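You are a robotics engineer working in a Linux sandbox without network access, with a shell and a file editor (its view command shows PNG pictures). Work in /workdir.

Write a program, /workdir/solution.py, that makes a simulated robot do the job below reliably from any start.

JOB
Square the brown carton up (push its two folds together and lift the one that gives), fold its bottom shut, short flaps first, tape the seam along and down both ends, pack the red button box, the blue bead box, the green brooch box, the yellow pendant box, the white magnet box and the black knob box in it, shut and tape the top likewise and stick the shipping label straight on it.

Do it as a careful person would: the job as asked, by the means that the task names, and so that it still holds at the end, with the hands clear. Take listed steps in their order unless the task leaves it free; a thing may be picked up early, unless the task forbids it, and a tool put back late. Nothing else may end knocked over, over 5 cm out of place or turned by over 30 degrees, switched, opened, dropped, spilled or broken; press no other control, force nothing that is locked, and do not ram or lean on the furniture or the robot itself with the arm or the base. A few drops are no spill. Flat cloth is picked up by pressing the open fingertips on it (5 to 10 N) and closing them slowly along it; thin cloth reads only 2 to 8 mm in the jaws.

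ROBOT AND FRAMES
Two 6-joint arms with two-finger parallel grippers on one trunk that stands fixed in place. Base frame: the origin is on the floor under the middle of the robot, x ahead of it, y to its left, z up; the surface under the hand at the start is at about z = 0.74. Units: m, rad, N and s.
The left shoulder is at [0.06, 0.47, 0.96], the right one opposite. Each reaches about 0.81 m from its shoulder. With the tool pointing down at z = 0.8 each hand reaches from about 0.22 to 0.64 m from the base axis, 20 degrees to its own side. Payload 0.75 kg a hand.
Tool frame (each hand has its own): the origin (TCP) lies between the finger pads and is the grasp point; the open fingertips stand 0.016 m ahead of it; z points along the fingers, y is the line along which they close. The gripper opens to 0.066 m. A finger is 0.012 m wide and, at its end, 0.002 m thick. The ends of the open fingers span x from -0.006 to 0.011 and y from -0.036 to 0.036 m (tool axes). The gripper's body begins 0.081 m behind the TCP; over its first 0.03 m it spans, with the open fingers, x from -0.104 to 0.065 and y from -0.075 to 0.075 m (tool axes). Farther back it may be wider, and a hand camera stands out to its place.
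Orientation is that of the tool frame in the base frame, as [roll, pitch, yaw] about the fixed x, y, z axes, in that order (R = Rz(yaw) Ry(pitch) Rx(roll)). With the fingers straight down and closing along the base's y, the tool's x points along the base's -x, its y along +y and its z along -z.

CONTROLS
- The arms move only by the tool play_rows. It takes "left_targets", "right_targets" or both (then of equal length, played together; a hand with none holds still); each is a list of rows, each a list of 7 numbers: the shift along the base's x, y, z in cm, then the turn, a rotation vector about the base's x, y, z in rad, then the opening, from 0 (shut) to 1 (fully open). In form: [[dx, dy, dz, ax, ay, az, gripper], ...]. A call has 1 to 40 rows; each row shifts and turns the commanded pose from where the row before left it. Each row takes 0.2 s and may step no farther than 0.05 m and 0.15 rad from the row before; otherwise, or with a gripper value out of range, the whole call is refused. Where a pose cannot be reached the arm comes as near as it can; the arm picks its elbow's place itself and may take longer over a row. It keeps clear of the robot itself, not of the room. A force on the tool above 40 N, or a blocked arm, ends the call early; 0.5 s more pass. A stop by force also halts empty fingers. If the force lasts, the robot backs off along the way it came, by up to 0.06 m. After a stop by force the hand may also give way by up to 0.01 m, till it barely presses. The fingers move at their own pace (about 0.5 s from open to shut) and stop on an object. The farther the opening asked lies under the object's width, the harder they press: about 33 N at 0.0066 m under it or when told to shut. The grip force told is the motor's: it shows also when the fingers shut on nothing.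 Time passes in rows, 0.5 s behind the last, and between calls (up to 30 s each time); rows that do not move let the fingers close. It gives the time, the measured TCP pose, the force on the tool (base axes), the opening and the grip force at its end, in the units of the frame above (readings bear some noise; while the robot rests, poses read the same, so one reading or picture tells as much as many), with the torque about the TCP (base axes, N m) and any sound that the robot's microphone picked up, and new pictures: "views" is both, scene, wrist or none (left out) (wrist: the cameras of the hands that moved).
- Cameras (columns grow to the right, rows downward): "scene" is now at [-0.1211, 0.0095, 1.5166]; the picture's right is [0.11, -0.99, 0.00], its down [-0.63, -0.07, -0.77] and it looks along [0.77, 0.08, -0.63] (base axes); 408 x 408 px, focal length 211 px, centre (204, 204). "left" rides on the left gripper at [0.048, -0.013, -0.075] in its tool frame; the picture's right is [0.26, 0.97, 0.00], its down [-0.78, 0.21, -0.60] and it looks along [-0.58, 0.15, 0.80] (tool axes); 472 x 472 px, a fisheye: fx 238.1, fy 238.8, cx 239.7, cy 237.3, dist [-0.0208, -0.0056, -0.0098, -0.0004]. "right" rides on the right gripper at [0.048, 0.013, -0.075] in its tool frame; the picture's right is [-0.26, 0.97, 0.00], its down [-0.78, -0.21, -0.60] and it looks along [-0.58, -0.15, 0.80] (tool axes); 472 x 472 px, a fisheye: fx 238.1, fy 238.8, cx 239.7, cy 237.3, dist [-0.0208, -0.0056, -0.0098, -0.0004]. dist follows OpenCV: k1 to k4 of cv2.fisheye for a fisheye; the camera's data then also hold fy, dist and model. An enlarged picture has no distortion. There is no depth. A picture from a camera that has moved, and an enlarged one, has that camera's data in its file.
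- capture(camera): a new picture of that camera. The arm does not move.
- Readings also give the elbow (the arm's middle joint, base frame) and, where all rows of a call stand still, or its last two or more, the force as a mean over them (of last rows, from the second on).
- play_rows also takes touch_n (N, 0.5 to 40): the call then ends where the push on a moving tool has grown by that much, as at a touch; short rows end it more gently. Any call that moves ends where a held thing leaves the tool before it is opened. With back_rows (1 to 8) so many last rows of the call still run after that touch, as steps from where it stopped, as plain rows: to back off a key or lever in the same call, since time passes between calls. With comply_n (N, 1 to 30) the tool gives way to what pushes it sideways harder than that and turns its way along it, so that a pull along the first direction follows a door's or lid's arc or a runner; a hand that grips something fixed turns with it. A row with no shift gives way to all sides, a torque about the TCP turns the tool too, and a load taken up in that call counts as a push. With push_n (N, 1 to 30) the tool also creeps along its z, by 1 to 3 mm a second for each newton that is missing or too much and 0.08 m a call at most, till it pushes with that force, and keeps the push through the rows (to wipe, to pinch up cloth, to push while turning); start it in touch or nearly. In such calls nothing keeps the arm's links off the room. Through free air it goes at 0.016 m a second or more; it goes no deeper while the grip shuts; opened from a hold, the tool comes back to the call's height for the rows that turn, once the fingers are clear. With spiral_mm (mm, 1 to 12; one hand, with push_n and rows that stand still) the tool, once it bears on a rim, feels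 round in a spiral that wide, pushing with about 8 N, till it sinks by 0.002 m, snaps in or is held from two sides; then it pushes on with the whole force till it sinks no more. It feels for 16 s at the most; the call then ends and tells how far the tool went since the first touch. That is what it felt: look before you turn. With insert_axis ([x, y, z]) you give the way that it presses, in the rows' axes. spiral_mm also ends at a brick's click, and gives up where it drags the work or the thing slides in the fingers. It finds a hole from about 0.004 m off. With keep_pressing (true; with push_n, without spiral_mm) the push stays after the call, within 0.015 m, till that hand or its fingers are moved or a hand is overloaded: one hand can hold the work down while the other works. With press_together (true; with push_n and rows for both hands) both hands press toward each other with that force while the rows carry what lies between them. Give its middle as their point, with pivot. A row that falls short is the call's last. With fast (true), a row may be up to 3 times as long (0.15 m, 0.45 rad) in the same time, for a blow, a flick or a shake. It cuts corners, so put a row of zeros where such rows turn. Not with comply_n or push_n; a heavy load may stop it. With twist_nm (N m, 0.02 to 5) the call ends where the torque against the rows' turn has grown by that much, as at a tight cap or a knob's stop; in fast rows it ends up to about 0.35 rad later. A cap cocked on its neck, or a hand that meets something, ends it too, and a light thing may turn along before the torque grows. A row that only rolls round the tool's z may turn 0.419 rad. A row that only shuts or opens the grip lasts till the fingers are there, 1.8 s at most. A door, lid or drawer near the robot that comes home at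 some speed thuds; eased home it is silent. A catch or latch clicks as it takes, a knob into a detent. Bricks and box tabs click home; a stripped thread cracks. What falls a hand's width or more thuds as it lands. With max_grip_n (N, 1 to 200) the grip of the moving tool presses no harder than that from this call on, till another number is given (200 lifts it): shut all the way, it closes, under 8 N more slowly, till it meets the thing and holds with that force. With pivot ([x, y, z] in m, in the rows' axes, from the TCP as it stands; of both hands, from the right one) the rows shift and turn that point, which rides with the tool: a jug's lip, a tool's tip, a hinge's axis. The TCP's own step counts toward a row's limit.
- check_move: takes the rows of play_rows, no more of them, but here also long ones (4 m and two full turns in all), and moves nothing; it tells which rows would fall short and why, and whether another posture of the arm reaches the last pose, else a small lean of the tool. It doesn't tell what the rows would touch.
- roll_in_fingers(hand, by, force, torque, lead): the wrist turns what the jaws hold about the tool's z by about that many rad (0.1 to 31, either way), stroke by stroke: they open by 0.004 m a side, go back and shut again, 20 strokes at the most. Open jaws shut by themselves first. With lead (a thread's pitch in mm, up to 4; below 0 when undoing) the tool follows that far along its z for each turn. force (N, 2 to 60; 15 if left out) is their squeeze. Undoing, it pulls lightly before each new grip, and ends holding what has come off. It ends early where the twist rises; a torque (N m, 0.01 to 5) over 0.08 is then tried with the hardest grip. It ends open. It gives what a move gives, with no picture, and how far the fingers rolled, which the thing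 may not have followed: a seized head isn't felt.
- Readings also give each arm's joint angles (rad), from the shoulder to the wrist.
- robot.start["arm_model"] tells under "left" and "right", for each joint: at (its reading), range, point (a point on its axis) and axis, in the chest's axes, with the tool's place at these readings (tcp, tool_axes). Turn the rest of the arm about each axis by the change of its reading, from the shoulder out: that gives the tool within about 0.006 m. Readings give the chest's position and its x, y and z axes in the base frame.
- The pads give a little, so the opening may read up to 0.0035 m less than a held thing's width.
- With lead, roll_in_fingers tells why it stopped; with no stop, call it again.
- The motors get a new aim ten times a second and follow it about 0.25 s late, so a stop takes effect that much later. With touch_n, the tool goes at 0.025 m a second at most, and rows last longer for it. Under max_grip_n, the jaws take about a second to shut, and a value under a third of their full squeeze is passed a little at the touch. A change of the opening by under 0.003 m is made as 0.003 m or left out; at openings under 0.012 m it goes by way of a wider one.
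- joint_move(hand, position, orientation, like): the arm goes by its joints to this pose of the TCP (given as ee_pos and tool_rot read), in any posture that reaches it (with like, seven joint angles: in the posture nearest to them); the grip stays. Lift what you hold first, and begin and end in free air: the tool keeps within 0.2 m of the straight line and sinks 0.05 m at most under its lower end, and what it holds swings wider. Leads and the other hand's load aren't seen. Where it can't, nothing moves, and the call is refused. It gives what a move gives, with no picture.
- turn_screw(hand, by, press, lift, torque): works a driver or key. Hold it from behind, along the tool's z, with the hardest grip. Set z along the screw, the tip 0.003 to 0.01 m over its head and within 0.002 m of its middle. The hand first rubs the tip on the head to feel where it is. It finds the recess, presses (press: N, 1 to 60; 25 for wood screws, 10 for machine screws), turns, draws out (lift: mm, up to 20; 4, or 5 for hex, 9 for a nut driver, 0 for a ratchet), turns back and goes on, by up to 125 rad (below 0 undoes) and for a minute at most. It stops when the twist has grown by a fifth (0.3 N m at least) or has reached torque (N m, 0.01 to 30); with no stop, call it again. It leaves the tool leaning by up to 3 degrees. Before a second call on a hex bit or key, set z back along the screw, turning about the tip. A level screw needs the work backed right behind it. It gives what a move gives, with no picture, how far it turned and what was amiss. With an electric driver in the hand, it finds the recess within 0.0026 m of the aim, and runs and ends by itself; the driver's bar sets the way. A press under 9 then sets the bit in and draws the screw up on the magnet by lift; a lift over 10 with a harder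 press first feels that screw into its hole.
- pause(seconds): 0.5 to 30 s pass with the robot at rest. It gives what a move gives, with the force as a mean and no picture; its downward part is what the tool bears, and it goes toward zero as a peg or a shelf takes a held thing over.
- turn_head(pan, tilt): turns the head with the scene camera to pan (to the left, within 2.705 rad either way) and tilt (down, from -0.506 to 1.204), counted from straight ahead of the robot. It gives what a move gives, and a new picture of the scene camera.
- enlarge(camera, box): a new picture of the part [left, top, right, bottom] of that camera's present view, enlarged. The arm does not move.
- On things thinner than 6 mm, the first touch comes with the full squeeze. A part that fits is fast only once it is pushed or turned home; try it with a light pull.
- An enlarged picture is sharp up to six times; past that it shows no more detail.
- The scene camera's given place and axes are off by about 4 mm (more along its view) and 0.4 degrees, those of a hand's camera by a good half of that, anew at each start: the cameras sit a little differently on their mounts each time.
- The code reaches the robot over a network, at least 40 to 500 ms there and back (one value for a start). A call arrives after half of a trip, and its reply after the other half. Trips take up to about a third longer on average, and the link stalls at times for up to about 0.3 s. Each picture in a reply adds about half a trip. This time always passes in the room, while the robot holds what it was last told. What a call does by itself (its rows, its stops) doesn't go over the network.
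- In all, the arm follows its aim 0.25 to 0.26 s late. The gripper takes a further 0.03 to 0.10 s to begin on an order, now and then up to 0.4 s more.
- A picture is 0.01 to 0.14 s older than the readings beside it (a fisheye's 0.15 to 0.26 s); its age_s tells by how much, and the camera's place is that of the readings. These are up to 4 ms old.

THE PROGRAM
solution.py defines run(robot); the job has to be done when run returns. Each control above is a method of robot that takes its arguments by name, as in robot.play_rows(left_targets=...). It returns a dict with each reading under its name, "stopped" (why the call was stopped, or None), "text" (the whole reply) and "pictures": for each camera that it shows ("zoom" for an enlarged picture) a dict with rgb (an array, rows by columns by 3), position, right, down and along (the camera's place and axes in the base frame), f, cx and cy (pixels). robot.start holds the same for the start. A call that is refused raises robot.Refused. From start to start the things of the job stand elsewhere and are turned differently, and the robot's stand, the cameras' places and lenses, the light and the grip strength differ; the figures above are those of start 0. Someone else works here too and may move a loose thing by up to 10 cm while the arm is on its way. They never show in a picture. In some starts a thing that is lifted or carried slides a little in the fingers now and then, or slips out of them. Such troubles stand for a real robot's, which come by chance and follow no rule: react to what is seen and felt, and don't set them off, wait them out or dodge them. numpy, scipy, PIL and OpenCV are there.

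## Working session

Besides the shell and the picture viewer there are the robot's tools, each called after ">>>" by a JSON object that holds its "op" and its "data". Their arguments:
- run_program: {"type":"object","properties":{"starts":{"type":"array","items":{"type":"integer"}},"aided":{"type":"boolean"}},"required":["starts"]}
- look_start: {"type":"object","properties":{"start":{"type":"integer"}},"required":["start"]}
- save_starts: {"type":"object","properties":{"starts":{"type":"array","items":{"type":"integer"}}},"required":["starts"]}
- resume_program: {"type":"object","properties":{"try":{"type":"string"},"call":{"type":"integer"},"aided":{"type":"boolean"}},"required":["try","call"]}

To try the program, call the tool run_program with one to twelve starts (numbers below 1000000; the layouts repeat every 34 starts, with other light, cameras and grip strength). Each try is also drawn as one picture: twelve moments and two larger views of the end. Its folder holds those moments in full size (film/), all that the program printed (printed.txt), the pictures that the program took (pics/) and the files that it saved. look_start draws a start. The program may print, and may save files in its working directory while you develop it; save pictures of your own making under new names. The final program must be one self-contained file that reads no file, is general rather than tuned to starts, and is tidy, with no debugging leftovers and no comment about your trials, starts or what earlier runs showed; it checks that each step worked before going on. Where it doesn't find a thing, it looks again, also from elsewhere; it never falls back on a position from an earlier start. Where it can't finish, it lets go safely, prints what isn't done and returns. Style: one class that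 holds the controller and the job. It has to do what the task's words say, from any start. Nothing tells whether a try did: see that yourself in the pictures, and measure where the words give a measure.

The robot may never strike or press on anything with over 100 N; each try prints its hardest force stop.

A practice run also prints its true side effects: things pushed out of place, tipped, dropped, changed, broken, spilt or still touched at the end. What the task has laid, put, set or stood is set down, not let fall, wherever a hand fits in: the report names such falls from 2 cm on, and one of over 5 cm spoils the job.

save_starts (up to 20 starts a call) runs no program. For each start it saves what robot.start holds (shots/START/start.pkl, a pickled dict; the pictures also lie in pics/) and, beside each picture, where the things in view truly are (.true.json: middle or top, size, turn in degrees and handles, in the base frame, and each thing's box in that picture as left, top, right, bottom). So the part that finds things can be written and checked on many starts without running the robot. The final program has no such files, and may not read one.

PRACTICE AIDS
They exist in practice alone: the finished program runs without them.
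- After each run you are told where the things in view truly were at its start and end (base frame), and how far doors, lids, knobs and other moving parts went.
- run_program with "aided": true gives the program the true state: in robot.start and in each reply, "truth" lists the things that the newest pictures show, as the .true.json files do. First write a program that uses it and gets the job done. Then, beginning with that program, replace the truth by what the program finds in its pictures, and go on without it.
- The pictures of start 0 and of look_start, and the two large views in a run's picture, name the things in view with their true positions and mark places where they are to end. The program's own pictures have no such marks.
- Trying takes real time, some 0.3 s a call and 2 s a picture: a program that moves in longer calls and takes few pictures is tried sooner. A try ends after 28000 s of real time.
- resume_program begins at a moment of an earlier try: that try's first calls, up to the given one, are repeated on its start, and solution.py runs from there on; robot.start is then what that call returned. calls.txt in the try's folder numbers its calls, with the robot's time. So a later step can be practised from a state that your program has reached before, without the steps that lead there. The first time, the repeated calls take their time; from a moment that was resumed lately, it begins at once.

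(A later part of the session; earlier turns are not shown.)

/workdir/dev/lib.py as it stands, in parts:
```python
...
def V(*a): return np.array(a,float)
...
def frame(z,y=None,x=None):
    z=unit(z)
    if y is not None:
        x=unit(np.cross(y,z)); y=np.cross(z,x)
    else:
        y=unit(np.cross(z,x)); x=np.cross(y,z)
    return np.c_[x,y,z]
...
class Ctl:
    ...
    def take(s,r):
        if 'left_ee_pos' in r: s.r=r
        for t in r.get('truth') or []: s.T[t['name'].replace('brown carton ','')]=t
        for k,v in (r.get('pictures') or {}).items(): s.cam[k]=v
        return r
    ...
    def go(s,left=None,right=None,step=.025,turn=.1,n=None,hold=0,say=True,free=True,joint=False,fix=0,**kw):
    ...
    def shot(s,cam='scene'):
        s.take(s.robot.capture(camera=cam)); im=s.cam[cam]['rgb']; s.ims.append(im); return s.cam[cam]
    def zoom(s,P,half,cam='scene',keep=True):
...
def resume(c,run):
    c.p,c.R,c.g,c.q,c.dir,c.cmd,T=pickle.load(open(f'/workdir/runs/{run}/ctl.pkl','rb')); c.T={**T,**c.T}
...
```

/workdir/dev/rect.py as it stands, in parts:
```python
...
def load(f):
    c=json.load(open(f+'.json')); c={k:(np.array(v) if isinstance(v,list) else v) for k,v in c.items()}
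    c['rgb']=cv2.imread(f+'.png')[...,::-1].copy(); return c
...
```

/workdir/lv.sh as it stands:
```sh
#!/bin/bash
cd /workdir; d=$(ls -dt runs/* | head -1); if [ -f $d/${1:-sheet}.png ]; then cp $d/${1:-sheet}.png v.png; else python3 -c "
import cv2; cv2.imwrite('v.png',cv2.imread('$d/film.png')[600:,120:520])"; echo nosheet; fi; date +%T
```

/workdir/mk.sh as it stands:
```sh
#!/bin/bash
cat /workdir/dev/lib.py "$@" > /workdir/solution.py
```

```bash
cd /workdir; cat dev/lib.py; cat dev/mock.py
```

```text
import numpy as np, cv2, pickle, json
from scipy.spatial.transform import Rotation as Rot
np.set_printoptions(precision=4, suppress=True, linewidth=160)
D=np.pi/180
def Rx(a): c,s=np.cos(a),np.sin(a); return np.array([[1,0,0],[0,c,-s],[0,s,c]])
def Ry(a): c,s=np.cos(a),np.sin(a); return np.array([[c,0,s],[0,1,0],[-s,0,c]])
def Rz(a): c,s=np.cos(a),np.sin(a); return np.array([[c,-s,0],[s,c,0],[0,0,1]])
def V(*a): return np.array(a,float)
def unit(v): v=np.asarray(v,float); return v/np.linalg.norm(v)
def rv(R): return Rot.from_matrix(R).as_rotvec()
def mat(v): return Rot.from_rotvec(v).as_matrix()
def frame(z,y=None,x=None):
    z=unit(z)
    if y is not None:
        x=unit(np.cross(y,z)); y=np.cross(z,x)
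    else:
        y=unit(np.cross(z,x)); x=np.cross(y,z)
    return np.c_[x,y,z]
DOWN=np.diag([-1.,1,-1])
def aim(az,tilt,roll=0):
    """tool leaning by tilt (deg) from straight down toward azimuth az; camera below/near side at roll 0"""
    return Rz(az*D)@Ry(np.pi-tilt*D)@Rz(roll*D)
SH={'left':V(.06,.47,.96),'right':V(.06,-.47,.96)}
SG={'left':-1,'right':1}
LO=V(-3.054,-1.815,0.035,-3.054,-1.8326,-3.054);HI=V(3.054,1.2217,3.1067,3.054,2.199,3.054)
def fk(h,q):
    s=SG[h]; R=Rz(s*q[0])@Ry(q[1]); e=SH[h]+R@V(.0596,0,.3); R=R@Ry(q[2]); w=e+R@V(0,0,.3)
    R=R@Rz(s*q[3])@Ry(q[4])@Rz(s*q[5]); return w+.2*R[:,2],R,e,w
def ik(h,p,R,flip=False):
    s=SG[h]; w=p-.2*R[:,2]-SH[h]; a=np.arctan2(w[1],w[0]); r=np.hypot(w[0],w[1]); d=np.hypot(r,w[2])
    L1=np.hypot(.0596,.3);L2=.3;b=np.arctan2(.0596,.3)
    c=(d*d-L1*L1-L2*L2)/(2*L1*L2)
    if abs(c)>1: return None
    e=np.arccos(c); q2=np.arctan2(r,w[2])-np.arctan2(L2*np.sin(e),L1+L2*np.cos(e))-b; q3=e+b
    M=(Rz(a)@Ry(q2+q3)).T@R
    q5=np.arccos(np.clip(M[2,2],-1,1)); q4=np.arctan2(M[1,2],M[0,2]); q6=np.arctan2(M[2,1],-M[2,0])
    if flip: q5=-q5; q4=(q4+2*np.pi)%(2*np.pi)-np.pi; q6=(q6+2*np.pi)%(2*np.pi)-np.pi
    return V(s*a,q2,q3,s*q4,q5,s*q6)
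def okq(q): return q is not None and np.all(q>LO) and np.all(q<HI)
def project(c,P):
    d=np.atleast_2d(P)-c['position']; x=d@c['right'];y=d@c['down'];z=d@c['along']
    if c.get('model')=='fisheye':
        r=np.hypot(x,y)+1e-12;t=np.arctan2(r,z);k=c['dist'];td=t*(1+k[0]*t**2+k[1]*t**4+k[2]*t**6+k[3]*t**8)
        return np.c_[c['cx']+c['f']*td*x/r,c['cy']+c['fy']*td*y/r]
    return np.c_[c['cx']+c['f']*x/z,c['cy']+c['f']*y/z]
def ray(c,u,v):
    return unit(c['along']+(u-c['cx'])/c['f']*np.array(c['right'])+(v-c['cy'])/c['f']*np.array(c['down']))
def onz(c,u,v,z):
    d=ray(c,u,v); return c['position']+d*(z-c['position'][2])/d[2]
def iknear(h,p,R,q0):
    best=None
    for f in (False,True):
        q=ik(h,p,R,f)
        if q is None: return None
        for j in (3,5): q[j]+=2*np.pi*np.round((q0[j]-q[j])/(2*np.pi))
        if best is None or np.abs(q-q0).sum()<np.abs(best-q0).sum(): best=q
    return best
PLAY=V(.003,.012,.008,.003,.004,.002)
class Ctl:
    def __init__(s,robot):
        s.robot=robot; s.r=robot.start; s.T={}; s.n=0; s.cam={}; s.ims=[]
        s.p={};s.R={};s.g={};s.q={};s.dir={};s.cmd={}
        for h in SH:
            s.sync(h); s.g[h]=min(1,s.r[h+'_grip_width']/.066); 
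            if s.g[h]>.98: s.g[h]=1
            if s.r[h+'_grasp_force']>3: s.g[h]=0
        s.take(s.r)
    def pos(s,h): return np.array(s.r[h+'_ee_pos'])
    def rot(s,h): return Rot.from_euler('xyz',s.r[h+'_tool_rot']).as_matrix()
    def F(s,h): return np.array(s.r[h+'_ft_force'])
    def qm(s,h): return iknear(h,s.pos(h),s.rot(h),np.array(s.r[h+'_joint angles'])[[0,1,3,4,5,6]])
    def sync(s,h):
        s.p[h]=s.pos(h); s.R[h]=s.rot(h); s.q[h]=s.qm(h); s.dir[h]=np.zeros(6); s.cmd[h]=(s.p[h],s.R[h])
    def take(s,r):
        if 'left_ee_pos' in r: s.r=r
        for t in r.get('truth') or []: s.T[t['name'].replace('brown carton ','')]=t
        for k,v in (r.get('pictures') or {}).items(): s.cam[k]=v
        return r
    def dump(s,f='ctl.pkl'): pickle.dump((s.p,s.R,s.g,s.q,s.dir,s.cmd,s.T),open(f,'wb'))
    def go(s,left=None,right=None,step=.025,turn=.1,n=None,hold=0,say=True,free=True,joint=False,fix=0,**kw):
        W={h:(list(w) if isinstance(w,list) else [w]) for h,w in(('left',left),('right',right)) if w is not None}
        m=max(len(w) for w in W.values()); N=np.ones(m,int); Q={}
        for h,w in W.items():
            w+= [(None,None,None)]*(m-len(w)); p,R,g,q=s.p[h],s.R[h],s.g[h],s.q[h]; Q[h]=[]
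            for i,(p1,R1,g1) in enumerate(w):
                p1=p if p1 is None else np.asarray(p1,float); R1=R if R1 is None else R1; g1=g if g1 is None else g1
                w[i]=(p1,R1,g1); L=np.linalg.norm(p1-p); A=np.linalg.norm(rv(R1@R.T))
                if joint:
                    q1=ik(h,p1,R1,joint=='flip'); assert okq(q1),(h,p1,q1)
                    F=[fk(h,q+(q1-q)*t) for t in np.linspace(0,1,21)]; q=q1; Q[h].append(q1)
                    L=20*max(np.linalg.norm(a[0]-b[0]) for a,b in zip(F,F[1:])); A=20*max(np.linalg.norm(rv(a[1]@b[1].T)) for a,b in zip(F,F[1:]))
                N[i]=max(N[i],np.ceil(L/step-1e-6),np.ceil(A/turn-1e-6),n or 1); p,R=p1,R1
        rows={};track={}
        for h,w in W.items():
            p,R,g,q,d,(cp,cR)=s.p[h],s.R[h],s.g[h],s.q[h],s.dir[h],s.cmd[h]; rows[h]=[];track[h]=[]
            for i,((p1,R1,g1),k) in enumerate(zip(w,N)):
                om=rv(R1@R.T); qa=q
                for t in np.arange(1,k+1)/k:
                    q1=qa+(Q[h][i]-qa)*t if joint else iknear(h,p+(p1-p)*t,mat(om*t)@R,q)
                    assert okq(q1),(h,p+(p1-p)*t,q1)
                    d=np.clip(d+(q1-q)/.002,-1,1); q=q1
                    a,B,_,_=fk(h,q+PLAY*d); gg=float(np.clip(g+(g1-g)*t,0,1))
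                    dp=a-cp; dw=rv(B@cR.T); dp*=min(1,.0495/(np.linalg.norm(dp)+1e-9)); dw*=min(1,.148/(np.linalg.norm(dw)+1e-9))
                    cp=cp+dp;cR=mat(dw)@cR
                    rows[h].append([*map(float,dp*100),*map(float,dw),gg]); track[h].append((q,d,(cp,cR),gg))
                p,R,g=p1,R1,g1
            rows[h]+=[[0]*6+[rows[h][-1][6]]]*hold; track[h]+=[track[h][-1]]*hold
        tot=int(N.sum())+hold
        for a in range(0,tot,40):
            r=s.take(s.robot.play_rows(**{h+'_targets':x[a:a+40] for h,x in rows.items()},**kw))
            for h in rows:
                s.q[h],s.dir[h],s.cmd[h],s.g[h]=track[h][min(a+40,tot)-1]; s.p[h],s.R[h]=fk(h,s.q[h])[:2]
            if r['stopped']: break
        if say:
            extra=[l for l in r['text'].split('\n') if not l.startswith(('left_','right_','chest','head','time_s')) and 'joints allow' not in l]
            print(f"t{r['time_s']:.0f}",*[f"{h[0]}{np.round(s.pos(h)*1000).astype(int)} e{np.round((s.pos(h)-s.p[h])*1000).astype(int)} r{np.linalg.norm(rv(s.rot(h)@s.R[h].T))/D:.1f} F{np.round(s.F(h)).astype(int)}"+(f" w{r[h+'_grip_width']*1000:.1f}/{r[h+'_grasp_force']:.0f}" if s.g[h]<.99 else '') for h in rows])
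            if r['stopped'] or extra: print('   STOP',r['stopped'],extra)
        for h in rows:
            if r['stopped']: s.sync(h)
            elif free is True or free==h:
                s.cmd[h]=fk(h,s.qm(h)+PLAY*s.dir[h])[:2]; s.q[h]=s.qm(h)
        if fix and not r['stopped']:
            bad=[h for h in rows if np.linalg.norm(s.pos(h)-s.p[h])>.002]
            if bad: return s.go(**{h:(None,None,None) for h in bad},fix=fix-1,say=say,hold=1)
        return r
    def one(s,h,w,**kw): return s.go(**{h:w},**kw)
    def shot(s,cam='scene'):
        s.take(s.robot.capture(camera=cam)); im=s.cam[cam]['rgb']; s.ims.append(im); return s.cam[cam]
    def zoom(s,P,half,cam='scene',keep=True):
        if cam=='scene' and cam not in s.cam: s.shot(); s.ims.pop()
        c=s.cam.get('scene')
        if cam!='scene':
            c=dict(model='fisheye',f=238.1,fy=238.8,cx=239.7,cy=237.3,dist=[-0.0208,-0.0056,-0.0098,-0.0004],rgb=np.zeros((472,1))); h=cam; R=s.rot(h); sg=1 if h=='left' else -1
            c['position']=s.pos(h)+R@V(.048,-.013*sg,-.075); c['right']=R@V(.26*sg,.97,0); c['down']=R@V(-.78,.21*sg,-.6); c['along']=R@V(-.58,.15*sg,.8)
        u,v=project(c,P)[0]; W=c['rgb'].shape[0]
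        k=half/np.linalg.norm(np.asarray(P)-c['position'])*c['f']; k=min(k,W/2)
        u=np.clip(u,k,W-k); v=np.clip(v,k,W-k)
        s.take(s.robot.enlarge(camera=cam,box=[int(u-k),int(v-k),int(u-k)+int(2*k),int(v-k)+int(2*k)]))
        if keep: s.ims.append(s.cam['zoom']['rgb'])
        return s.cam['zoom']
    def sheet(s,name='sheet',cols=3,size=450):
        if not s.ims: return
        a=[cv2.resize(np.ascontiguousarray(i[...,::-1]),(size,size),interpolation=cv2.INTER_CUBIC) for i in s.ims]
        for i,x in enumerate(a): cv2.putText(x,str(i),(4,20),0,.7,(0,255,255),2)
        cols=min(cols,len(a))
        while len(a)%cols: a.append(a[0]*0)
        cv2.imwrite(name+'.png',np.vstack([np.hstack(a[i:i+cols]) for i in range(0,len(a),cols)])); s.ims=[]
    def state(s):
        t=s.take(s.robot.capture(camera='scene')).get('truth') or []
        o=[]
        for x in t:
            n=x['name']
            if n=='brown carton': o.append(f"C{x['centre']} yaw{x['yaw']} tilt{x.get('tilt')}")
            elif 'now' in x: o.append(''.join(w[0] for w in n.split()[2:])+f"={x['now']:.0f}")
            elif 'inside' in n: o.append(f"in{x['top']} {x['yaw']}")
        print('   ',' '.join(sorted(o)))
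    def carton(s):
        t=s.T['inside']; y=t['yaw']*D; return np.array(t['top'])+.042*V(-np.sin(y),np.cos(y),0)
def run(robot):
    c=Ctl(robot)
    try: main(c)
    finally: c.sheet(cols=getattr(c,'cols',3),size=getattr(c,'size',420))
def resume(c,run):
    c.p,c.R,c.g,c.q,c.dir,c.cmd,T=pickle.load(open(f'/workdir/runs/{run}/ctl.pkl','rb')); c.T={**T,**c.T}
def lookat(h,cam,target,roll_hint=V(0,0,1)):
    """tool pose that puts the wrist camera at cam looking at target (fingers' side up in the picture)"""
    sg=1 if h=='left' else -1
    a=unit(target-cam); dn=unit(roll_hint-a*(a@roll_hint)); W=np.c_[np.cross(dn,a),dn,a]
    A=unit(V(-.58,.15*sg,.8)); r=unit(V(.26*sg,.97,0)); r=unit(r-A*(A@r)); C=np.c_[r,np.cross(A,r),A]
    R=W@C.T; return cam-R@V(.048,-.013*sg,-.075),R
"""dry run: python3 dev/mock.py START [RUN]  (perfect tracking, stale truth)"""
import sys,os,runpy,io,contextlib; sys.path.insert(0,'/workdir/dev')
from lib import *
class Robot:
    class Refused(Exception): pass
    def __init__(s,start,run=None):
        st=pickle.load(open(f'/workdir/shots/{start}/start.pkl','rb')); s.pics={k:st.get(k) or st['pictures'][k] for k in('scene','left','right')}
        s.truth=[t for c in ('scene','left','right') for t in json.load(open(f'/workdir/shots/{start}/pics/000_{c}.true.json'))['things']]
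        s.q={h:np.array(st[h+'_joint angles'])[[0,1,3,4,5,6]] for h in SH}; s.g={h:1 for h in SH}; s.t=0; s.n=0
        if run:
            p,R,s.g,s.q,_,_,T=pickle.load(open(f'/workdir/runs/{run}/ctl.pkl','rb'))[:7]; s.truth=list(T.values())
        s.c={h:fk(h,s.q[h])[:2] for h in SH}; s.start=s.reply()
    def reply(s):
        s.n+=1; r={'stopped':None,'text':'','time_s':s.t,'truth':s.truth,'pictures':{**s.pics,'zoom':s.pics['scene']}}
        for h in SH:
            p,R=fk(h,s.q[h])[:2]; r.update({h+'_ee_pos':p,h+'_tool_rot':Rot.from_matrix(R).as_euler('xyz'),h+'_ft_force':np.zeros(3),h+'_ft_torque':np.zeros(3),h+'_grip_width':s.g[h]*.066,h+'_grasp_force':0.,h+'_joint angles':np.insert(s.q[h],2,0)})
        return r
    def play_rows(s,**k):
        for h in SH:
            for r in k.get(h+'_targets',[]):
                p,R=s.c[h]; s.c[h]=(p+np.array(r[:3])/100,mat(r[3:6])@R); q=iknear(h,*s.c[h],s.q[h]); s.g[h]=r[6]
                if q is not None: s.q[h]=s.q[h]+np.sign(q-s.q[h])*np.maximum(np.abs(q-s.q[h])-PLAY,0)
        s.t+=.5+.2*max(len(k.get(h+'_targets',[])) for h in SH); return s.reply()
    def __getattr__(s,n): return lambda **k: s.reply()
os.makedirs('/tmp/mock',exist_ok=True); os.chdir('/tmp/mock'); r=Robot(*sys.argv[1:3])
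with contextlib.redirect_stdout(io.StringIO()): runpy.run_path('/workdir/solution.py')['run'](r)
print('mock ok',round(r.t),'s',r.n,'calls')
```

>>> {"op": "resume_program", "data": {"try": "012_start4", "call": 36, "aided": true}}

```text
start 4: the program ran to its end; ended at 88 s after 30 calls; force stops 0; side effects: tape gun is still touched; picture: runs/017_start4/film.png
truly, at the start (base frame, m): red button box middle [0.395, 0.397, 0.769], turned -87.0 degrees; brown carton inside top [0.423, 0.1, 0.818], turned -90.0 degrees; blue bead box middle [0.395, 0.303, 0.769], turned -94.0 degrees; green brooch box middle [0.485, 0.397, 0.769], turned -89.0 degrees; yellow pendant box middle [0.485, 0.303, 0.769], turned -87.0 degrees; white magnet box middle [0.575, 0.397, 0.769], turned -94.0 degrees; black knob box middle [0.575, 0.303, 0.769], turned -89.0 degrees; shipping label middle [0.5, -0.407, 0.827], turned -90.0 degrees; brown carton back bottom flap middle [0.379, -0.05, 0.751], turned to 0.0 degrees (shut 90.0, open 0.0); brown carton front bottom flap middle [0.379, 0.1, 0.742], turned to 0.0 degrees (shut 90.0, open 0.0); brown carton left bottom flap middle [0.383, 0.13, 0.748], turned to 0.0 degrees (shut 90.0, open 0.0); brown carton back wall middle [0.466, -0.05, 0.751], turned to 178.0 degrees (shut 90.0, open 0.0); brown carton left wall middle [0.465, 0.13, 0.748], turned to 2.0 degrees (shut 90.0, open 0.0); brown carton back top flap middle [0.552, -0.05, 0.751], turned to 0.0 degrees (shut 90.0, open 0.0); brown carton front top flap middle [0.552, 0.1, 0.742], turned to 0.0 degrees (shut 90.0, open 0.0); brown carton left top flap middle [0.548, 0.13, 0.748], turned to 0.0 degrees (shut 90.0, open 0.0)
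truly, at the end (base frame, m): red button box middle [0.395, 0.397, 0.769], turned -87.0 degrees; brown carton inside top [0.434, 0.116, 0.818], turned -90.0 degrees; blue bead box middle [0.395, 0.303, 0.769], turned -94.0 degrees; green brooch box middle [0.485, 0.397, 0.769], turned -89.0 degrees; yellow pendant box middle [0.485, 0.303, 0.769], turned -87.0 degrees; white magnet box middle [0.575, 0.397, 0.769], turned -94.0 degrees; black knob box middle [0.575, 0.303, 0.769], turned -89.0 degrees; shipping label middle [0.5, -0.407, 0.827], turned -90.0 degrees; red tape gun middle [0.495, -0.106, 0.854], turned 114.0 degrees; brown carton left top flap middle [0.558, 0.147, 0.748], turned to 0.0 degrees (shut 90.0, open 0.0); brown carton left wall middle [0.476, 0.147, 0.748], turned to 2.0 degrees (shut 90.0, open 0.0); brown carton back wall middle [0.477, -0.033, 0.751], turned to 178.0 degrees (shut 90.0, open 0.0); brown carton back top flap middle [0.563, -0.033, 0.751], turned to 0.0 degrees (shut 90.0, open 0.0); brown carton left bottom flap middle [0.393, 0.146, 0.748], turned to 0.0 degrees (shut 90.0, open 0.0); brown carton front bottom flap middle [0.39, 0.116, 0.742], turned to 0.0 degrees (shut 90.0, open 0.0); brown carton back bottom flap middle [0.391, -0.034, 0.751], turned to 0.4 degrees (shut 90.0, open 0.0)
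truly, parts that move: brown carton back bottom flap turns from 90 (shut) to 0 (open) degrees: 0 at the start, 0 to 0.4 on the way, 0.4 at the end; brown carton front bottom flap turns from 90 (shut) to 0 (open) degrees: 0 at the start, 0 to 0 on the way, 0 at the end; brown carton left bottom flap turns from 90 (shut) to 0 (open) degrees: 0 at the start, 0 to 0 on the way, 0 at the end; brown carton back wall turns from 90 (shut) to 0 (open) degrees: 178 at the start, 178 to 178 on the way, 178 at the end; brown carton left wall turns from 90 (shut) to 0 (open) degrees: 2 at the start, 2 to 2 on the way, 2 at the end; brown carton back top flap turns from 90 (shut) to 0 (open) degrees: 0 at the start, 0 to 0 on the way, 0 at the end; brown carton front top flap turns from 90 (shut) to 0 (open) degrees: 0 at the start, 0 to 0 on the way, 0 at the end; brown carton left top flap turns from 90 (shut) to 0 (open) degrees: 0 at the start, 0 to 0 on the way, 0 at the end
t58 l[546 102 847] e[6 2 7] r2.3 F[-13   6   1]
   gun [0.49, -0.091, 0.932] [0.485, -0.077, 1.026] 126.0 90 [0.777, 1.087]
t64 r[501 -83 954] e[-2 -3 16] r1.5 F[0 0 2] w21.8/33
   gun [0.488, -0.096, 0.902] [0.482, -0.083, 0.996] 97.0 91 [0.746, 1.058]
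t67 r[487 -43 955] e[-2 -1 17] r1.9 F[-4 -7  1] w21.8/32
t68 r[481 -22 977] e[-2  1 -3] r0.3 F[-1  0 -9] w21.8/32
   gun [0.508, -0.146, 0.898] [0.517, -0.171, 0.99] 110.0 91 [0.733, 1.064]
t74 r[ 532 -148  916] e[ 4  1 14] r3.4 F[-4 -4  6] w21.8/33
   gun [0.512, -0.142, 0.861] [0.522, -0.172, 0.95] 109.0 91 [0.696, 1.025]
t76 r[ 518 -111  916] e[ 4  1 14] r3.9 F[-4 -5  5] w21.8/33
t78 r[509 -91 932] e[  1   2 -12] r1.2 F[ -1  -1 -10] w21.8/33
   gun [0.515, -0.167, 0.857] [0.533, -0.21, 0.94] 112.0 89 [0.699, 1.016]
t84 r[ 541 -175  888] e[ 3  3 17] r2.7 F[-5 -4  5] w21.8/33
   gun [0.518, -0.161, 0.834] [0.535, -0.208, 0.916] 110.0 90 [0.678, 0.99]
t86 r[ 529 -139  889] e[ 4  1 18] r3.1 F[-4 -5  6] w21.8/33
t88 r[ 521 -118  907] e[ 3  3 -6] r0.5 F[ -1  -2 -10] w21.8/34
```

```bash
cd /workdir; ./lv.sh
```

```text
04:00:10
```

View /workdir/v.png

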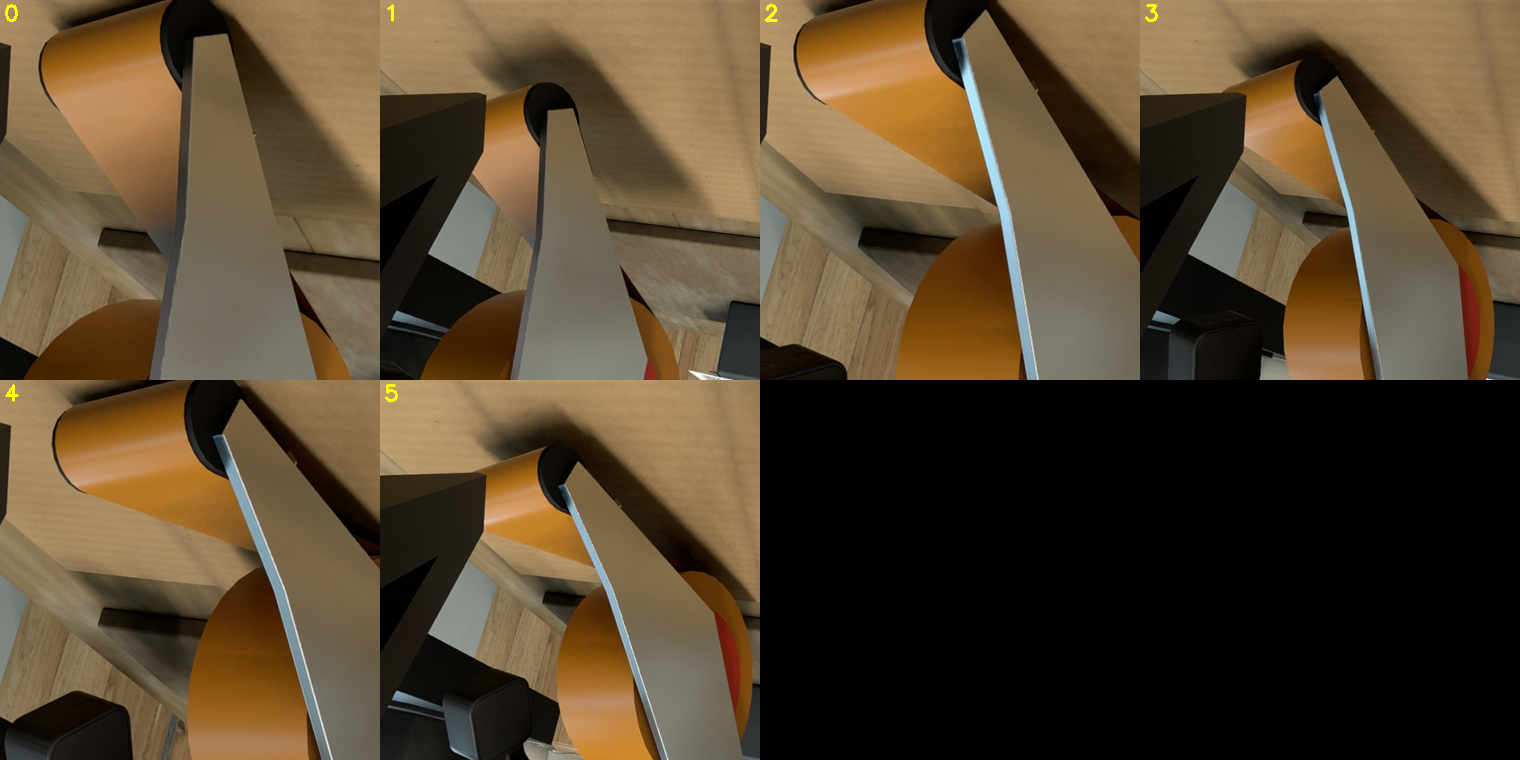

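```bash
cd /workdir; cat > dev/e10.py <<'E'
def gunpose(c):
    c.take(c.robot.capture(camera='scene')); t=c.T['red tape gun']
    print('   gun',t['centre'],t['handles'][0],t['yaw'],t['tilt'],t['foot_top_z']); return t
def main(c):
    resume(c,'012_start4'); c.shot(); c.ims=[]
    c.go(left=(V(.4,.38,.95),None,1),say=False)
    az=30; n=V(np.cos(az*D),np.sin(az*D),0); m=np.cross(V(0,0,1),n); up=V(0,0,1)
    def pose(roller,lam,beta=10*D):
        gx=-np.cos(lam*D)*up-np.sin(lam*D)*m; gz=-n; gy=np.cross(gz,gx)
        G=np.c_[gx,gy,gz]; R=G@frame(V(np.sin(beta),0,-np.cos(beta)),y=V(0,1,0))
        return roller-G@V(.185,-.045,.008),R,0
    for P in (V(.48,.10,.765),V(.40,-.08,.765)):
        lam=0
        c.go(right=pose(P+V(0,0,.03),lam),fix=1,say=False)
        c.go(right=pose(P-V(0,0,.032),lam),free=False,step=.005,hold=8); gunpose(c)
        c.go(right=pose(P+.05*m-V(0,0,.032),lam),free=False,step=.004)
        c.go(right=pose(P+.07*m+V(0,0,.06),lam),free=False,step=.01); c.zoom(P+.03*m+V(0,0,.02),.12)
    c.go(right=pose(V(.45,-.2,.85),0)); c.zoom(V(.46,.03,.75),.2)
    c.cols=3;c.size=400
E
./mk.sh dev/e10.py; python3 dev/mock.py 4 012_start4
```

```text
Traceback (most recent call last):
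  File "/workdir/dev/mock.py", line 26, in <module>
    with contextlib.redirect_stdout(io.StringIO()): runpy.run_path('/workdir/solution.py')['run'](r)
                                                    ~~~~~~~~~~~~~~~~~~~~~~~~~~~~~~~~~~~~~~~~~~~~~^^^
  File "/workdir/solution.py", line 161, in run
    try: main(c)
         ~~~~^^^
  File "/workdir/solution.py", line 188, in main
    c.go(right=pose(V(.45,-.2,.85),0)); c.zoom(V(.46,.03,.75),.2)
    ~~~~^^^^^^^^^^^^^^^^^^^^^^^^^^^^^^
  File "/workdir/solution.py", line 100, in go
    assert okq(q1),(h,p+(p1-p)*t,q1)
           ~~~^^^^
AssertionError: ('right', array([ 0.4794, -0.235 ,  1.035 ]), array([ 0.5018, -0.0221,  2.2853, -3.1848,  0.5182,  0.0338]))
```

>>> {"op": "resume_program", "data": {"try": "012_start4", "call": 36, "aided": true}}

```text
start 4: the program crashed; ended at 88 s after 16 calls; force stops 1, the hardest at 42 N; side effects: tape gun is still touched; picture: runs/018_start4/film.png
truly, at the start (base frame, m): red button box middle [0.395, 0.397, 0.769], turned -87.0 degrees; brown carton inside top [0.423, 0.1, 0.818], turned -90.0 degrees; blue bead box middle [0.395, 0.303, 0.769], turned -94.0 degrees; green brooch box middle [0.485, 0.397, 0.769], turned -89.0 degrees; yellow pendant box middle [0.485, 0.303, 0.769], turned -87.0 degrees; white magnet box middle [0.575, 0.397, 0.769], turned -94.0 degrees; black knob box middle [0.575, 0.303, 0.769], turned -89.0 degrees; shipping label middle [0.5, -0.407, 0.827], turned -90.0 degrees; brown carton back bottom flap middle [0.379, -0.05, 0.751], turned to 0.0 degrees (shut 90.0, open 0.0); brown carton front bottom flap middle [0.379, 0.1, 0.742], turned to 0.0 degrees (shut 90.0, open 0.0); brown carton left bottom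 flap middle [0.383, 0.13, 0.748], turned to 0.0 degrees (shut 90.0, open 0.0); brown carton back wall middle [0.466, -0.05, 0.751], turned to 178.0 degrees (shut 90.0, open 0.0); brown carton left wall middle [0.465, 0.13, 0.748], turned to 2.0 degrees (shut 90.0, open 0.0); brown carton back top flap middle [0.552, -0.05, 0.751], turned to 0.0 degrees (shut 90.0, open 0.0); brown carton front top flap middle [0.552, 0.1, 0.742], turned to 0.0 degrees (shut 90.0, open 0.0); brown carton left top flap middle [0.548, 0.13, 0.748], turned to 0.0 degrees (shut 90.0, open 0.0)
truly, at the end (base frame, m): red button box middle [0.395, 0.397, 0.769], turned -87.0 degrees; brown carton inside top [0.42, 0.115, 0.819], turned -88.0 degrees; blue bead box middle [0.395, 0.303, 0.769], turned -94.0 degrees; green brooch box middle [0.485, 0.397, 0.769], turned -89.0 degrees; yellow pendant box middle [0.485, 0.303, 0.769], turned -87.0 degrees; white magnet box middle [0.575, 0.397, 0.769], turned -94.0 degrees; black knob box middle [0.575, 0.303, 0.769], turned -89.0 degrees; shipping label middle [0.5, -0.407, 0.827], turned -90.0 degrees; red tape gun middle [0.384, -0.061, 0.948], turned 76.0 degrees; order board middle [0.485, 0.35, 0.746], turned -90.0 degrees; brown carton back bottom flap middle [0.381, -0.036, 0.751], turned to 0.5 degrees (shut 90.0, open 0.0); brown carton right bottom flap middle [0.386, -0.066, 0.744], turned to -0.1 degrees (shut 90.0, open 0.0); brown carton back wall middle [0.467, -0.034, 0.751], turned to 178.0 degrees (shut 90.0, open 0.0); brown carton front bottom flap middle [0.376, 0.113, 0.742], turned to 0.0 degrees (shut 90.0, open 0.0); brown carton back top flap middle [0.553, -0.031, 0.751], turned to 0.0 degrees (shut 90.0, open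 0.0); brown carton left bottom flap middle [0.379, 0.144, 0.748], turned to 0.4 degrees (shut 90.0, open 0.0)
truly, parts that move: brown carton back bottom flap turns from 90 (shut) to 0 (open) degrees: 0 at the start, 0 to 0.5 on the way, 0.5 at the end; brown carton front bottom flap turns from 90 (shut) to 0 (open) degrees: 0 at the start, 0 to 0 on the way, 0 at the end; brown carton left bottom flap turns from 90 (shut) to 0 (open) degrees: 0 at the start, 0 to 0.4 on the way, 0.4 at the end; brown carton back wall turns from 90 (shut) to 0 (open) degrees: 178 at the start, 178 to 178 on the way, 178 at the end; brown carton left wall turns from 90 (shut) to 0 (open) degrees: 2 at the start, 2 to 2 on the way, 2 at the end; brown carton back top flap turns from 90 (shut) to 0 (open) degrees: 0 at the start, 0 to 0 on the way, 0 at the end; brown carton front top flap turns from 90 (shut) to 0 (open) degrees: 0 at the start, 0 to 0 on the way, 0 at the end; brown carton left top flap turns from 90 (shut) to 0 (open) degrees: 0 at the start, 0 to 0 on the way, 0 at the end
t63 r[511  61 954] e[ 1 -4 36] r3.0 F[2 3 6] w21.8/33
   gun [0.499, 0.051, 0.902] [0.491, 0.06, 0.997] 104.0 91 [0.745, 1.06]
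t66 r[486 106 950] e[ 2 -3 32] r3.1 F[-4 -9  5] w21.8/33
t68 r[476 128 982] e[  1   2 -28] r2.4 F[  2   6 -12] w21.8/33
t82 r[ 432 -112  946] e[ 3  3 28] r5.1 F[4 6 9] w22.9/33
   STOP None ['stops so far: 1, the hardest at 42 N']
   gun [0.418, -0.118, 0.889] [0.418, -0.123, 0.984] 115.0 91 [0.725, 1.053]
t85 r[407 -71 946] e[ 3  0 28] r5.7 F[-1 -6 14] w22.9/33
   STOP None ['stops so far: 1, the hardest at 42 N']
t88 r[ 392  -52 1002] e[-2  2 -8] r1.4 F[ -1   0 -10] w21.8/33
   STOP None ['stops so far: 1, the hardest at 42 N']
Traceback (most recent call last):
  File "solution.py", line 161, in run
    try: main(c)
         ~~~~^^^
  File "solution.py", line 188, in main
    c.go(right=pose(V(.45,-.2,.85),0)); c.zoom(V(.46,.03,.75),.2)
    ~~~~^^^^^^^^^^^^^^^^^^^^^^^^^^^^^^
  File "solution.py", line 100, in go
    assert okq(q1),(h,p+(p1-p)*t,q1)
           ~~~^^^^
AssertionError: ('right', array([ 0.4794, -0.235 ,  1.035 ]), array([ 0.5018, -0.0221,  2.2853, -3.1848,  0.5182,  0.0338]))
```

```bash
cd /workdir; ./lv.sh
```

```text
04:01:52
```

View /workdir/v.png

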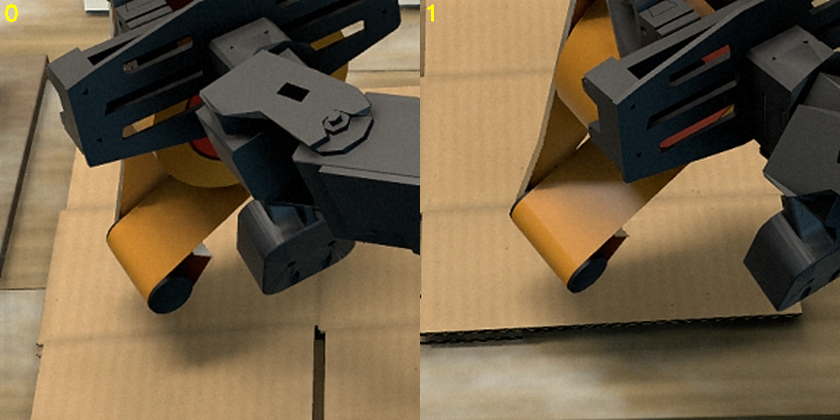

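```bash
cd /workdir; cat dev/e5.py; echo ------; cat dev/e6.py; cat runs/011_start4/printed.txt | head -50; ls runs/011_start4 runs/010_start4
```

```text
def run(robot):
    c=Ctl(robot)
    x=.465
    RL=aim(-90,15); RR=aim(90,15)
    c.go(left=(V(x,.222,.85),RL,1),right=(V(x,-.166,.85),RR,1),say=False)
    c.go(left=(V(x,.222,.785),RL,1),right=(V(x,-.166,.785),RR,1),fix=1,say=False)
    c.go(left=(V(x,.222,.758),RL,1),right=(V(x,-.166,.759),RR,1),free=False,step=.01)
    c.go(left=(V(x,.208,.758),RL,1),right=(V(x,-.148,.759),RR,1),step=.005,free=False)
    c.state()
    for a in (10,30,50,70,90,110):
        t=a*D
        c.go(right=(V(x,-.005-.142*np.cos(t),.757+.142*np.sin(t)),aim(90,15+a/3),1),left=(V(x,.208+a*.00005,.758),aim(-90,15+min(a,60)/3),1),step=.008,free=False)
        c.state()
        if a in(30,70,110): c.zoom(V(x,0.02,.8),.28)
    c.go(right=(V(x,-.1,.95),aim(90,40),1))
    c.state();c.zoom(V(x,0.02,.8),.28)
    robot.pause(seconds=10); c.state()
    c.sheet(cols=2,size=500)
------
def square(c):
    x=.465
    RL=aim(-90,15); RR=aim(90,15)
    c.go(left=(V(x,.222,.85),RL,1),right=(V(x,-.166,.85),RR,1),say=False)
    c.go(left=(V(x,.222,.785),RL,1),right=(V(x,-.166,.785),RR,1),fix=1,say=False)
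    c.go(left=(V(x,.222,.758),RL,1),right=(V(x,-.166,.759),RR,1),free=False,step=.01,say=False)
    c.go(left=(V(x,.208,.758),RL,1),right=(V(x,-.148,.759),RR,1),step=.005,free=False,say=False)
    L=[];R=[]
    for a in (5,10,15,20,30,50,70,90,105):
        t=a*D; sh=V(-.05,-.09,0)*np.clip((a-30)/60,0,1)
        R.append((V(x,-.005-.140*np.cos(t),.757+.142*np.sin(t))+sh,aim(90,15+a/3),1)); L.append((V(x,.208+a*.00005,.758)+sh,aim(-90,15+min(a,60)/2.4),1))
    c.go(left=L,right=R,step=.012,free=False); c.state()
    c.go(right=(V(.415,-.2,.93),aim(90,30),1),say=False); c.state()
def main(c):
    square(c)
    for top in (120,135,150,165):
        a=c.T['left wall']['now']; C=c.carton(); y0=C[1]-.105+.03
        P=lambda a,dz=0: V(C[0],y0-.15*np.cos(a*D),.746+.016+.15*np.sin(a*D)+dz)
        c.go(left=(V(C[0],C[1]+.12,.758),aim(-90,40),1),right=(P(a,.03),aim(80,20),1),say=False)
        c.go(right=(P(a,-.004),None,1),step=.01,free=False,say=False)
        c.go(right=[(P(b,-.006),aim(80,25),1) for b in np.linspace(a,105,5)[1:]],step=.01,free=False); c.state()
        c.go(left=(V(C[0],C[1]+.25,.9),aim(-90,40),1),say=False)
        p=P(105)
        c.go(right=(V(p[0],p[1],P(top)[2]),None,1),step=.01,free=False); c.state(); c.zoom(V(.42,0.02,.8),.28)
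        c.go(right=(V(p[0],p[1],.94),None,1),step=.01,say=False); c.state()
        if c.T['left wall']['now']>88: break
        C=c.carton();c.go(left=(V(C[0],C[1]+.14,.8),aim(-90,40),1),say=False)
    c.zoom(V(.42,0.02,.8),.28)
    c.go(right=(V(.38,-.27,.95),aim(0,0),1),say=False,joint=True); c.shot();c.ims.pop()
    H=np.array(c.T['red tape gun']['handles'][0])+V(.045,0,0)
    c.go(right=(H+V(0,0,.06),aim(0,0),1),fix=1,say=False)
    c.go(right=(H+V(0,0,.008),aim(0,0),1),fix=1)
    c.go(right=(None,None,0),hold=4,free=False)
    c.go(right=(H+V(0,0,.12),None,0)); c.zoom(H+V(0.05,0,.1),.2); print(c.T['red tape gun'])
t14 l[439 154 755] e[24 30 -3] r6.4 F[ 4 28  0] r[436 -80 904] e[ 21 -21  10] r3.0 F[-12 -34  15]
    C[0.456, 0.02, 0.746] yaw-95.0 tilt2 bbf=0 bw=81 in[0.414, 0.02, 0.823] -95.0 lbf=0 ltf=0 lw=99 rbf=-0 rw=99
    bbf=0 btf=0 bw=141 fbf=1 ftf=1 in[0.394, 0.01, 0.818] -92.0 lbf=0 ltf=0 lw=39
t23 r[436 -28 898] e[ 0  0 -3] r0.4 F[-7 -8 -1]
    bbf=0 btf=0 bw=144 fbf=1 ftf=1 in[0.394, 0.012, 0.818] -92.0 lbf=0 ltf=0 lw=36
t26 r[435 -27 890] e[-1  0 -2] r0.4 F[2 1 3]
    bbf=0 btf=0 bw=144 fbf=1 ftf=1 in[0.394, 0.012, 0.818] -92.0 lbf=0 ltf=0 lw=36
    C[0.436, 0.011, 0.742] yaw-92.0 tilt0 bbf=0 btf=0 bw=144 in[0.394, 0.012, 0.818] -92.0 lbf=0 ltf=0 lw=36
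t38 r[436 -26 900] e[ 0  0 -1] r0.8 F[-7 -7 -1]
    C[0.436, 0.012, 0.742] yaw-93.0 tilt0 bbf=0 btf=0 bw=146 ftf=1 in[0.394, 0.014, 0.818] -93.0 lbf=0 ltf=0 lw=34
t42 r[435 -24 868] e[-1  2  0] r0.7 F[2 2 3]
    C[0.436, 0.012, 0.742] yaw-93.0 tilt0 bbf=0 btf=0 bw=146 fbf=1 in[0.394, 0.014, 0.818] -93.0 lbf=0 ltf=0 lw=34
    C[0.436, 0.012, 0.742] yaw-93.0 tilt0 bbf=0 btf=0 bw=146 in[0.394, 0.014, 0.818] -93.0 lbf=0 ltf=0 lw=34
t54 r[438 -25 903] e[2 0 2] r0.9 F[-7 -8 -1]
    C[0.436, 0.014, 0.742] yaw-92.0 tilt0 bbf=0 btf=0 bw=148 ftf=1 in[0.393, 0.015, 0.819] -92.0 lbf=0 ltf=0 lw=32
t58 r[436 -24 840] e[0 0 3] r0.7 F[2 2 3]
    C[0.436, 0.017, 0.743] yaw-91.0 tilt1 bbf=0 btf=0 bw=150 ftf=1 in[0.393, 0.018, 0.819] -91.0 lbf=0 ltf=0 lw=30
    C[0.436, 0.017, 0.742] yaw-91.0 tilt0 bbf=0 btf=0 bw=149 in[0.394, 0.018, 0.818] -91.0 lbf=0 ltf=0 lw=31
t71 r[439 -19 900] e[ 3  0 -1] r0.8 F[-8 -8 -1]
    C[0.435, 0.021, 0.742] yaw-91.0 tilt0 bbf=0 btf=0 bw=150 ftf=1 in[0.393, 0.021, 0.818] -91.0 lbf=0 ltf=0 lw=30
t76 r[436 -19 805] e[1 0 4] r0.8 F[2 2 4]
    C[0.434, 0.036, 0.756] yaw-89.0 tilt8 btf=-1 bw=172 fbf=1 ftf=1 in[0.392, 0.045, 0.832] -89.0 lbf=-0 ltf=0 lw=8
    C[0.435, 0.031, 0.742] yaw-89.0 tilt0 bbf=0 btf=-1 bw=153 in[0.393, 0.031, 0.819] -89.0 lbf=-0 ltf=0 lw=27
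t89 r[ 455 -279  789] e[ 0 -1  0] r0.3 F[2 2 3]
t91 r[ 454 -279  788] e[-1 -1 -2] r0.1 F[-6 -5  3] w21.8/33
t92 r[ 456 -277  889] e[  1   1 -12] r1.7 F[-1  0 -9] w21.8/33
{'name': 'red tape gun', 'centre': [0.503, -0.256, 0.866], 'size': [0.307, 0.125, 0.058], 'yaw': -1.0, 'tilt': 19, 'foot_top_z': [0.788, 0.943], 'handles': [[0.414, -0.272, 0.896]]}
runs/010_start4:
calls.txt
film
film.png
pics
printed.txt
solution.py

runs/011_start4:
calls.txt
film
film.png
pics
printed.txt
sheet.png
solution.py
```

```bash
cd /workdir; python3 - <<'E'
import json,glob
for s in range(20):
    T={}
    for c in ('scene','left','right'):
        for t in json.load(open(f'shots/{s}/pics/000_{c}.true.json'))['things']: T[t['name']]=t
    def f(n,k='centre'):
        t=T.get(n)
        return f"({t[k][0]:.2f},{t[k][1]:+.2f},{t['yaw']:+4.0f})" if t else '        -        '
    print(s,'C',f('brown carton'),'O',f('order board'),'T',f('tape board'),'G',f('red tape gun'),'L',f('shipping label'),[n for n in T if not any(k in n for k in('carton','box','board','gun','label'))])
print(json.dumps([T[k] for k in T if k in('brown carton','order board','tape board','red tape gun','shipping label','red button box','brown carton inside','label feeder')]))
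E
```

```text
0 C         -         O (0.49,+0.44, -85) T         -         G (0.49,-0.17,  +3) L (0.49,-0.32, -87) []
1 C         -         O (0.42,+0.37,+180) T         -         G         -         L (0.45,-0.47, -86) []
2 C (0.41,+0.04, -67) O         -         T         -         G         -         L (0.41,-0.47, -87) []
3 C (0.42,+0.03, -87) O         -         T         -         G         -         L (0.43,-0.45, -91) []
4 C         -         O         -         T         -         G         -         L (0.50,-0.41, -90) []
5 C (0.43,+0.06, -77) O         -         T         -         G         -         L (0.43,-0.47, -89) []
6 C (0.45,+0.06,-103) O (0.49,+0.30, -85) T         -         G         -         L (0.48,-0.43, -91) []
7 C (0.38,+0.04, -79) O         -         T         -         G         -         L (0.45,-0.47, -92) []
8 C         -         O (0.49,+0.30, -92) T         -         G         -         L (0.50,-0.46, -90) []
9 C (0.39,+0.04, -77) O         -         T         -         G         -         L (0.43,-0.48, -89) []
10 C         -         O         -         T         -         G         -         L (0.45,-0.41, -88) []
11 C (0.41,+0.03, -92) O         -         T         -         G         -         L (0.45,-0.48, -84) []
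12 C         -         O         -         T         -         G         -         L (0.50,-0.41, -90) []
13 C (0.39,+0.06, -72) O         -         T         -         G         -         L (0.40,-0.47, -94) []
14 C (0.46,+0.02, -90) O (0.40,+0.30, +94) T         -         G         -         L (0.47,-0.47, -90) ['orange t-shirt']
15 C (0.42,+0.20,-104) O (0.42,+0.49,  -1) T         -         G         -         L (0.48,-0.38, -88) []
16 C (0.43,+0.10, -81) O (0.47,+0.34, -88) T         -         G         -         L (0.48,-0.41, -88) []
17 C (0.39,+0.13, -87) O         -         T         -         G         -         L (0.43,-0.36, -91) []
18 C (0.39,-0.02, -69) O         -         T         -         G         -         L (0.45,-0.53, -85) []
19 C (0.44,+0.15, -77) O         -         T         -         G (0.43,-0.20,  -1) L (0.43,-0.34, -91) []
[{"name": "brown carton", "centre": [0.439, 0.149, 0.742], "size": [0.21, 0.096, 0.004], "yaw": -77.0, "tilt": 0, "foot_top_z": [0.74, 0.743]}, {"name": "red button box", "centre": [0.351, 0.43, 0.769], "size": [0.052, 0.052, 0.034], "yaw": -81.0, "tilt": 0, "foot_top_z": [0.752, 0.786], "box": [444, 81, 479, 136]}, {"name": "brown carton inside", "top": [0.398, 0.14, 0.818], "size": [0.198, 0.138], "yaw": -77.0}, {"name": "shipping label", "centre": [0.428, -0.343, 0.827], "size": [0.076, 0.114, 0.0], "yaw": -91.0, "tilt": 0, "foot_top_z": [0.826, 0.828], "box": [23, 245, 65, 290]}, {"name": "red tape gun", "centre": [0.435, -0.195, 0.781], "size": [0.307, 0.125, 0.058], "yaw": -1.0, "tilt": 0, "foot_top_z": [0.752, 0.81], "handles": [[0.341, -0.21, 0.781]], "box": [49, 135, 176, 296]}]
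```

```bash
cd /workdir; cat runs/010_start4/printed.txt; python3 - <<'E'
import cv2,glob,numpy as np
f=sorted(glob.glob('runs/010_start4/film/*'));print(f)
E
```

```text
t14 l[428 142 757] e[13 19 -1] r3.1 F[-3 18 13] r[416 -56 896] e[1 1 2] r0.6 F[-6 -4  2]
    bbf=0 btf=0 bw=178 fbf=0 ftf=0 in[0.414, 0.038, 0.818] -89.0 lbf=0 ltf=0 lw=2
    bbf=0 bw=178 fbf=0 ftf=0 in[0.415, 0.038, 0.818] -89.0 lbf=0 ltf=0 lw=2
Traceback (most recent call last):
  File "solution.py", line 172, in run
    a=c.T['left wall']['now']; C=np.array(c.T['brown carton']['centre']); y0=C[1]-.105+.03
                                          ~~~^^^^^^^^^^^^^^^^
KeyError: 'brown carton'
['runs/010_start4/film/00_0s.png', 'runs/010_start4/film/01_0s.png', 'runs/010_start4/film/02_6s.png', 'runs/010_start4/film/03_6s.png', 'runs/010_start4/film/04_14s.png', 'runs/010_start4/film/05_14s.png', 'runs/010_start4/film/06_14s.png', 'runs/010_start4/film/07_14s.png', 'runs/010_start4/film/08_16s.png', 'runs/010_start4/film/09_16s.png', 'runs/010_start4/film/10_16s.png', 'runs/010_start4/film/11_16s.png']
```

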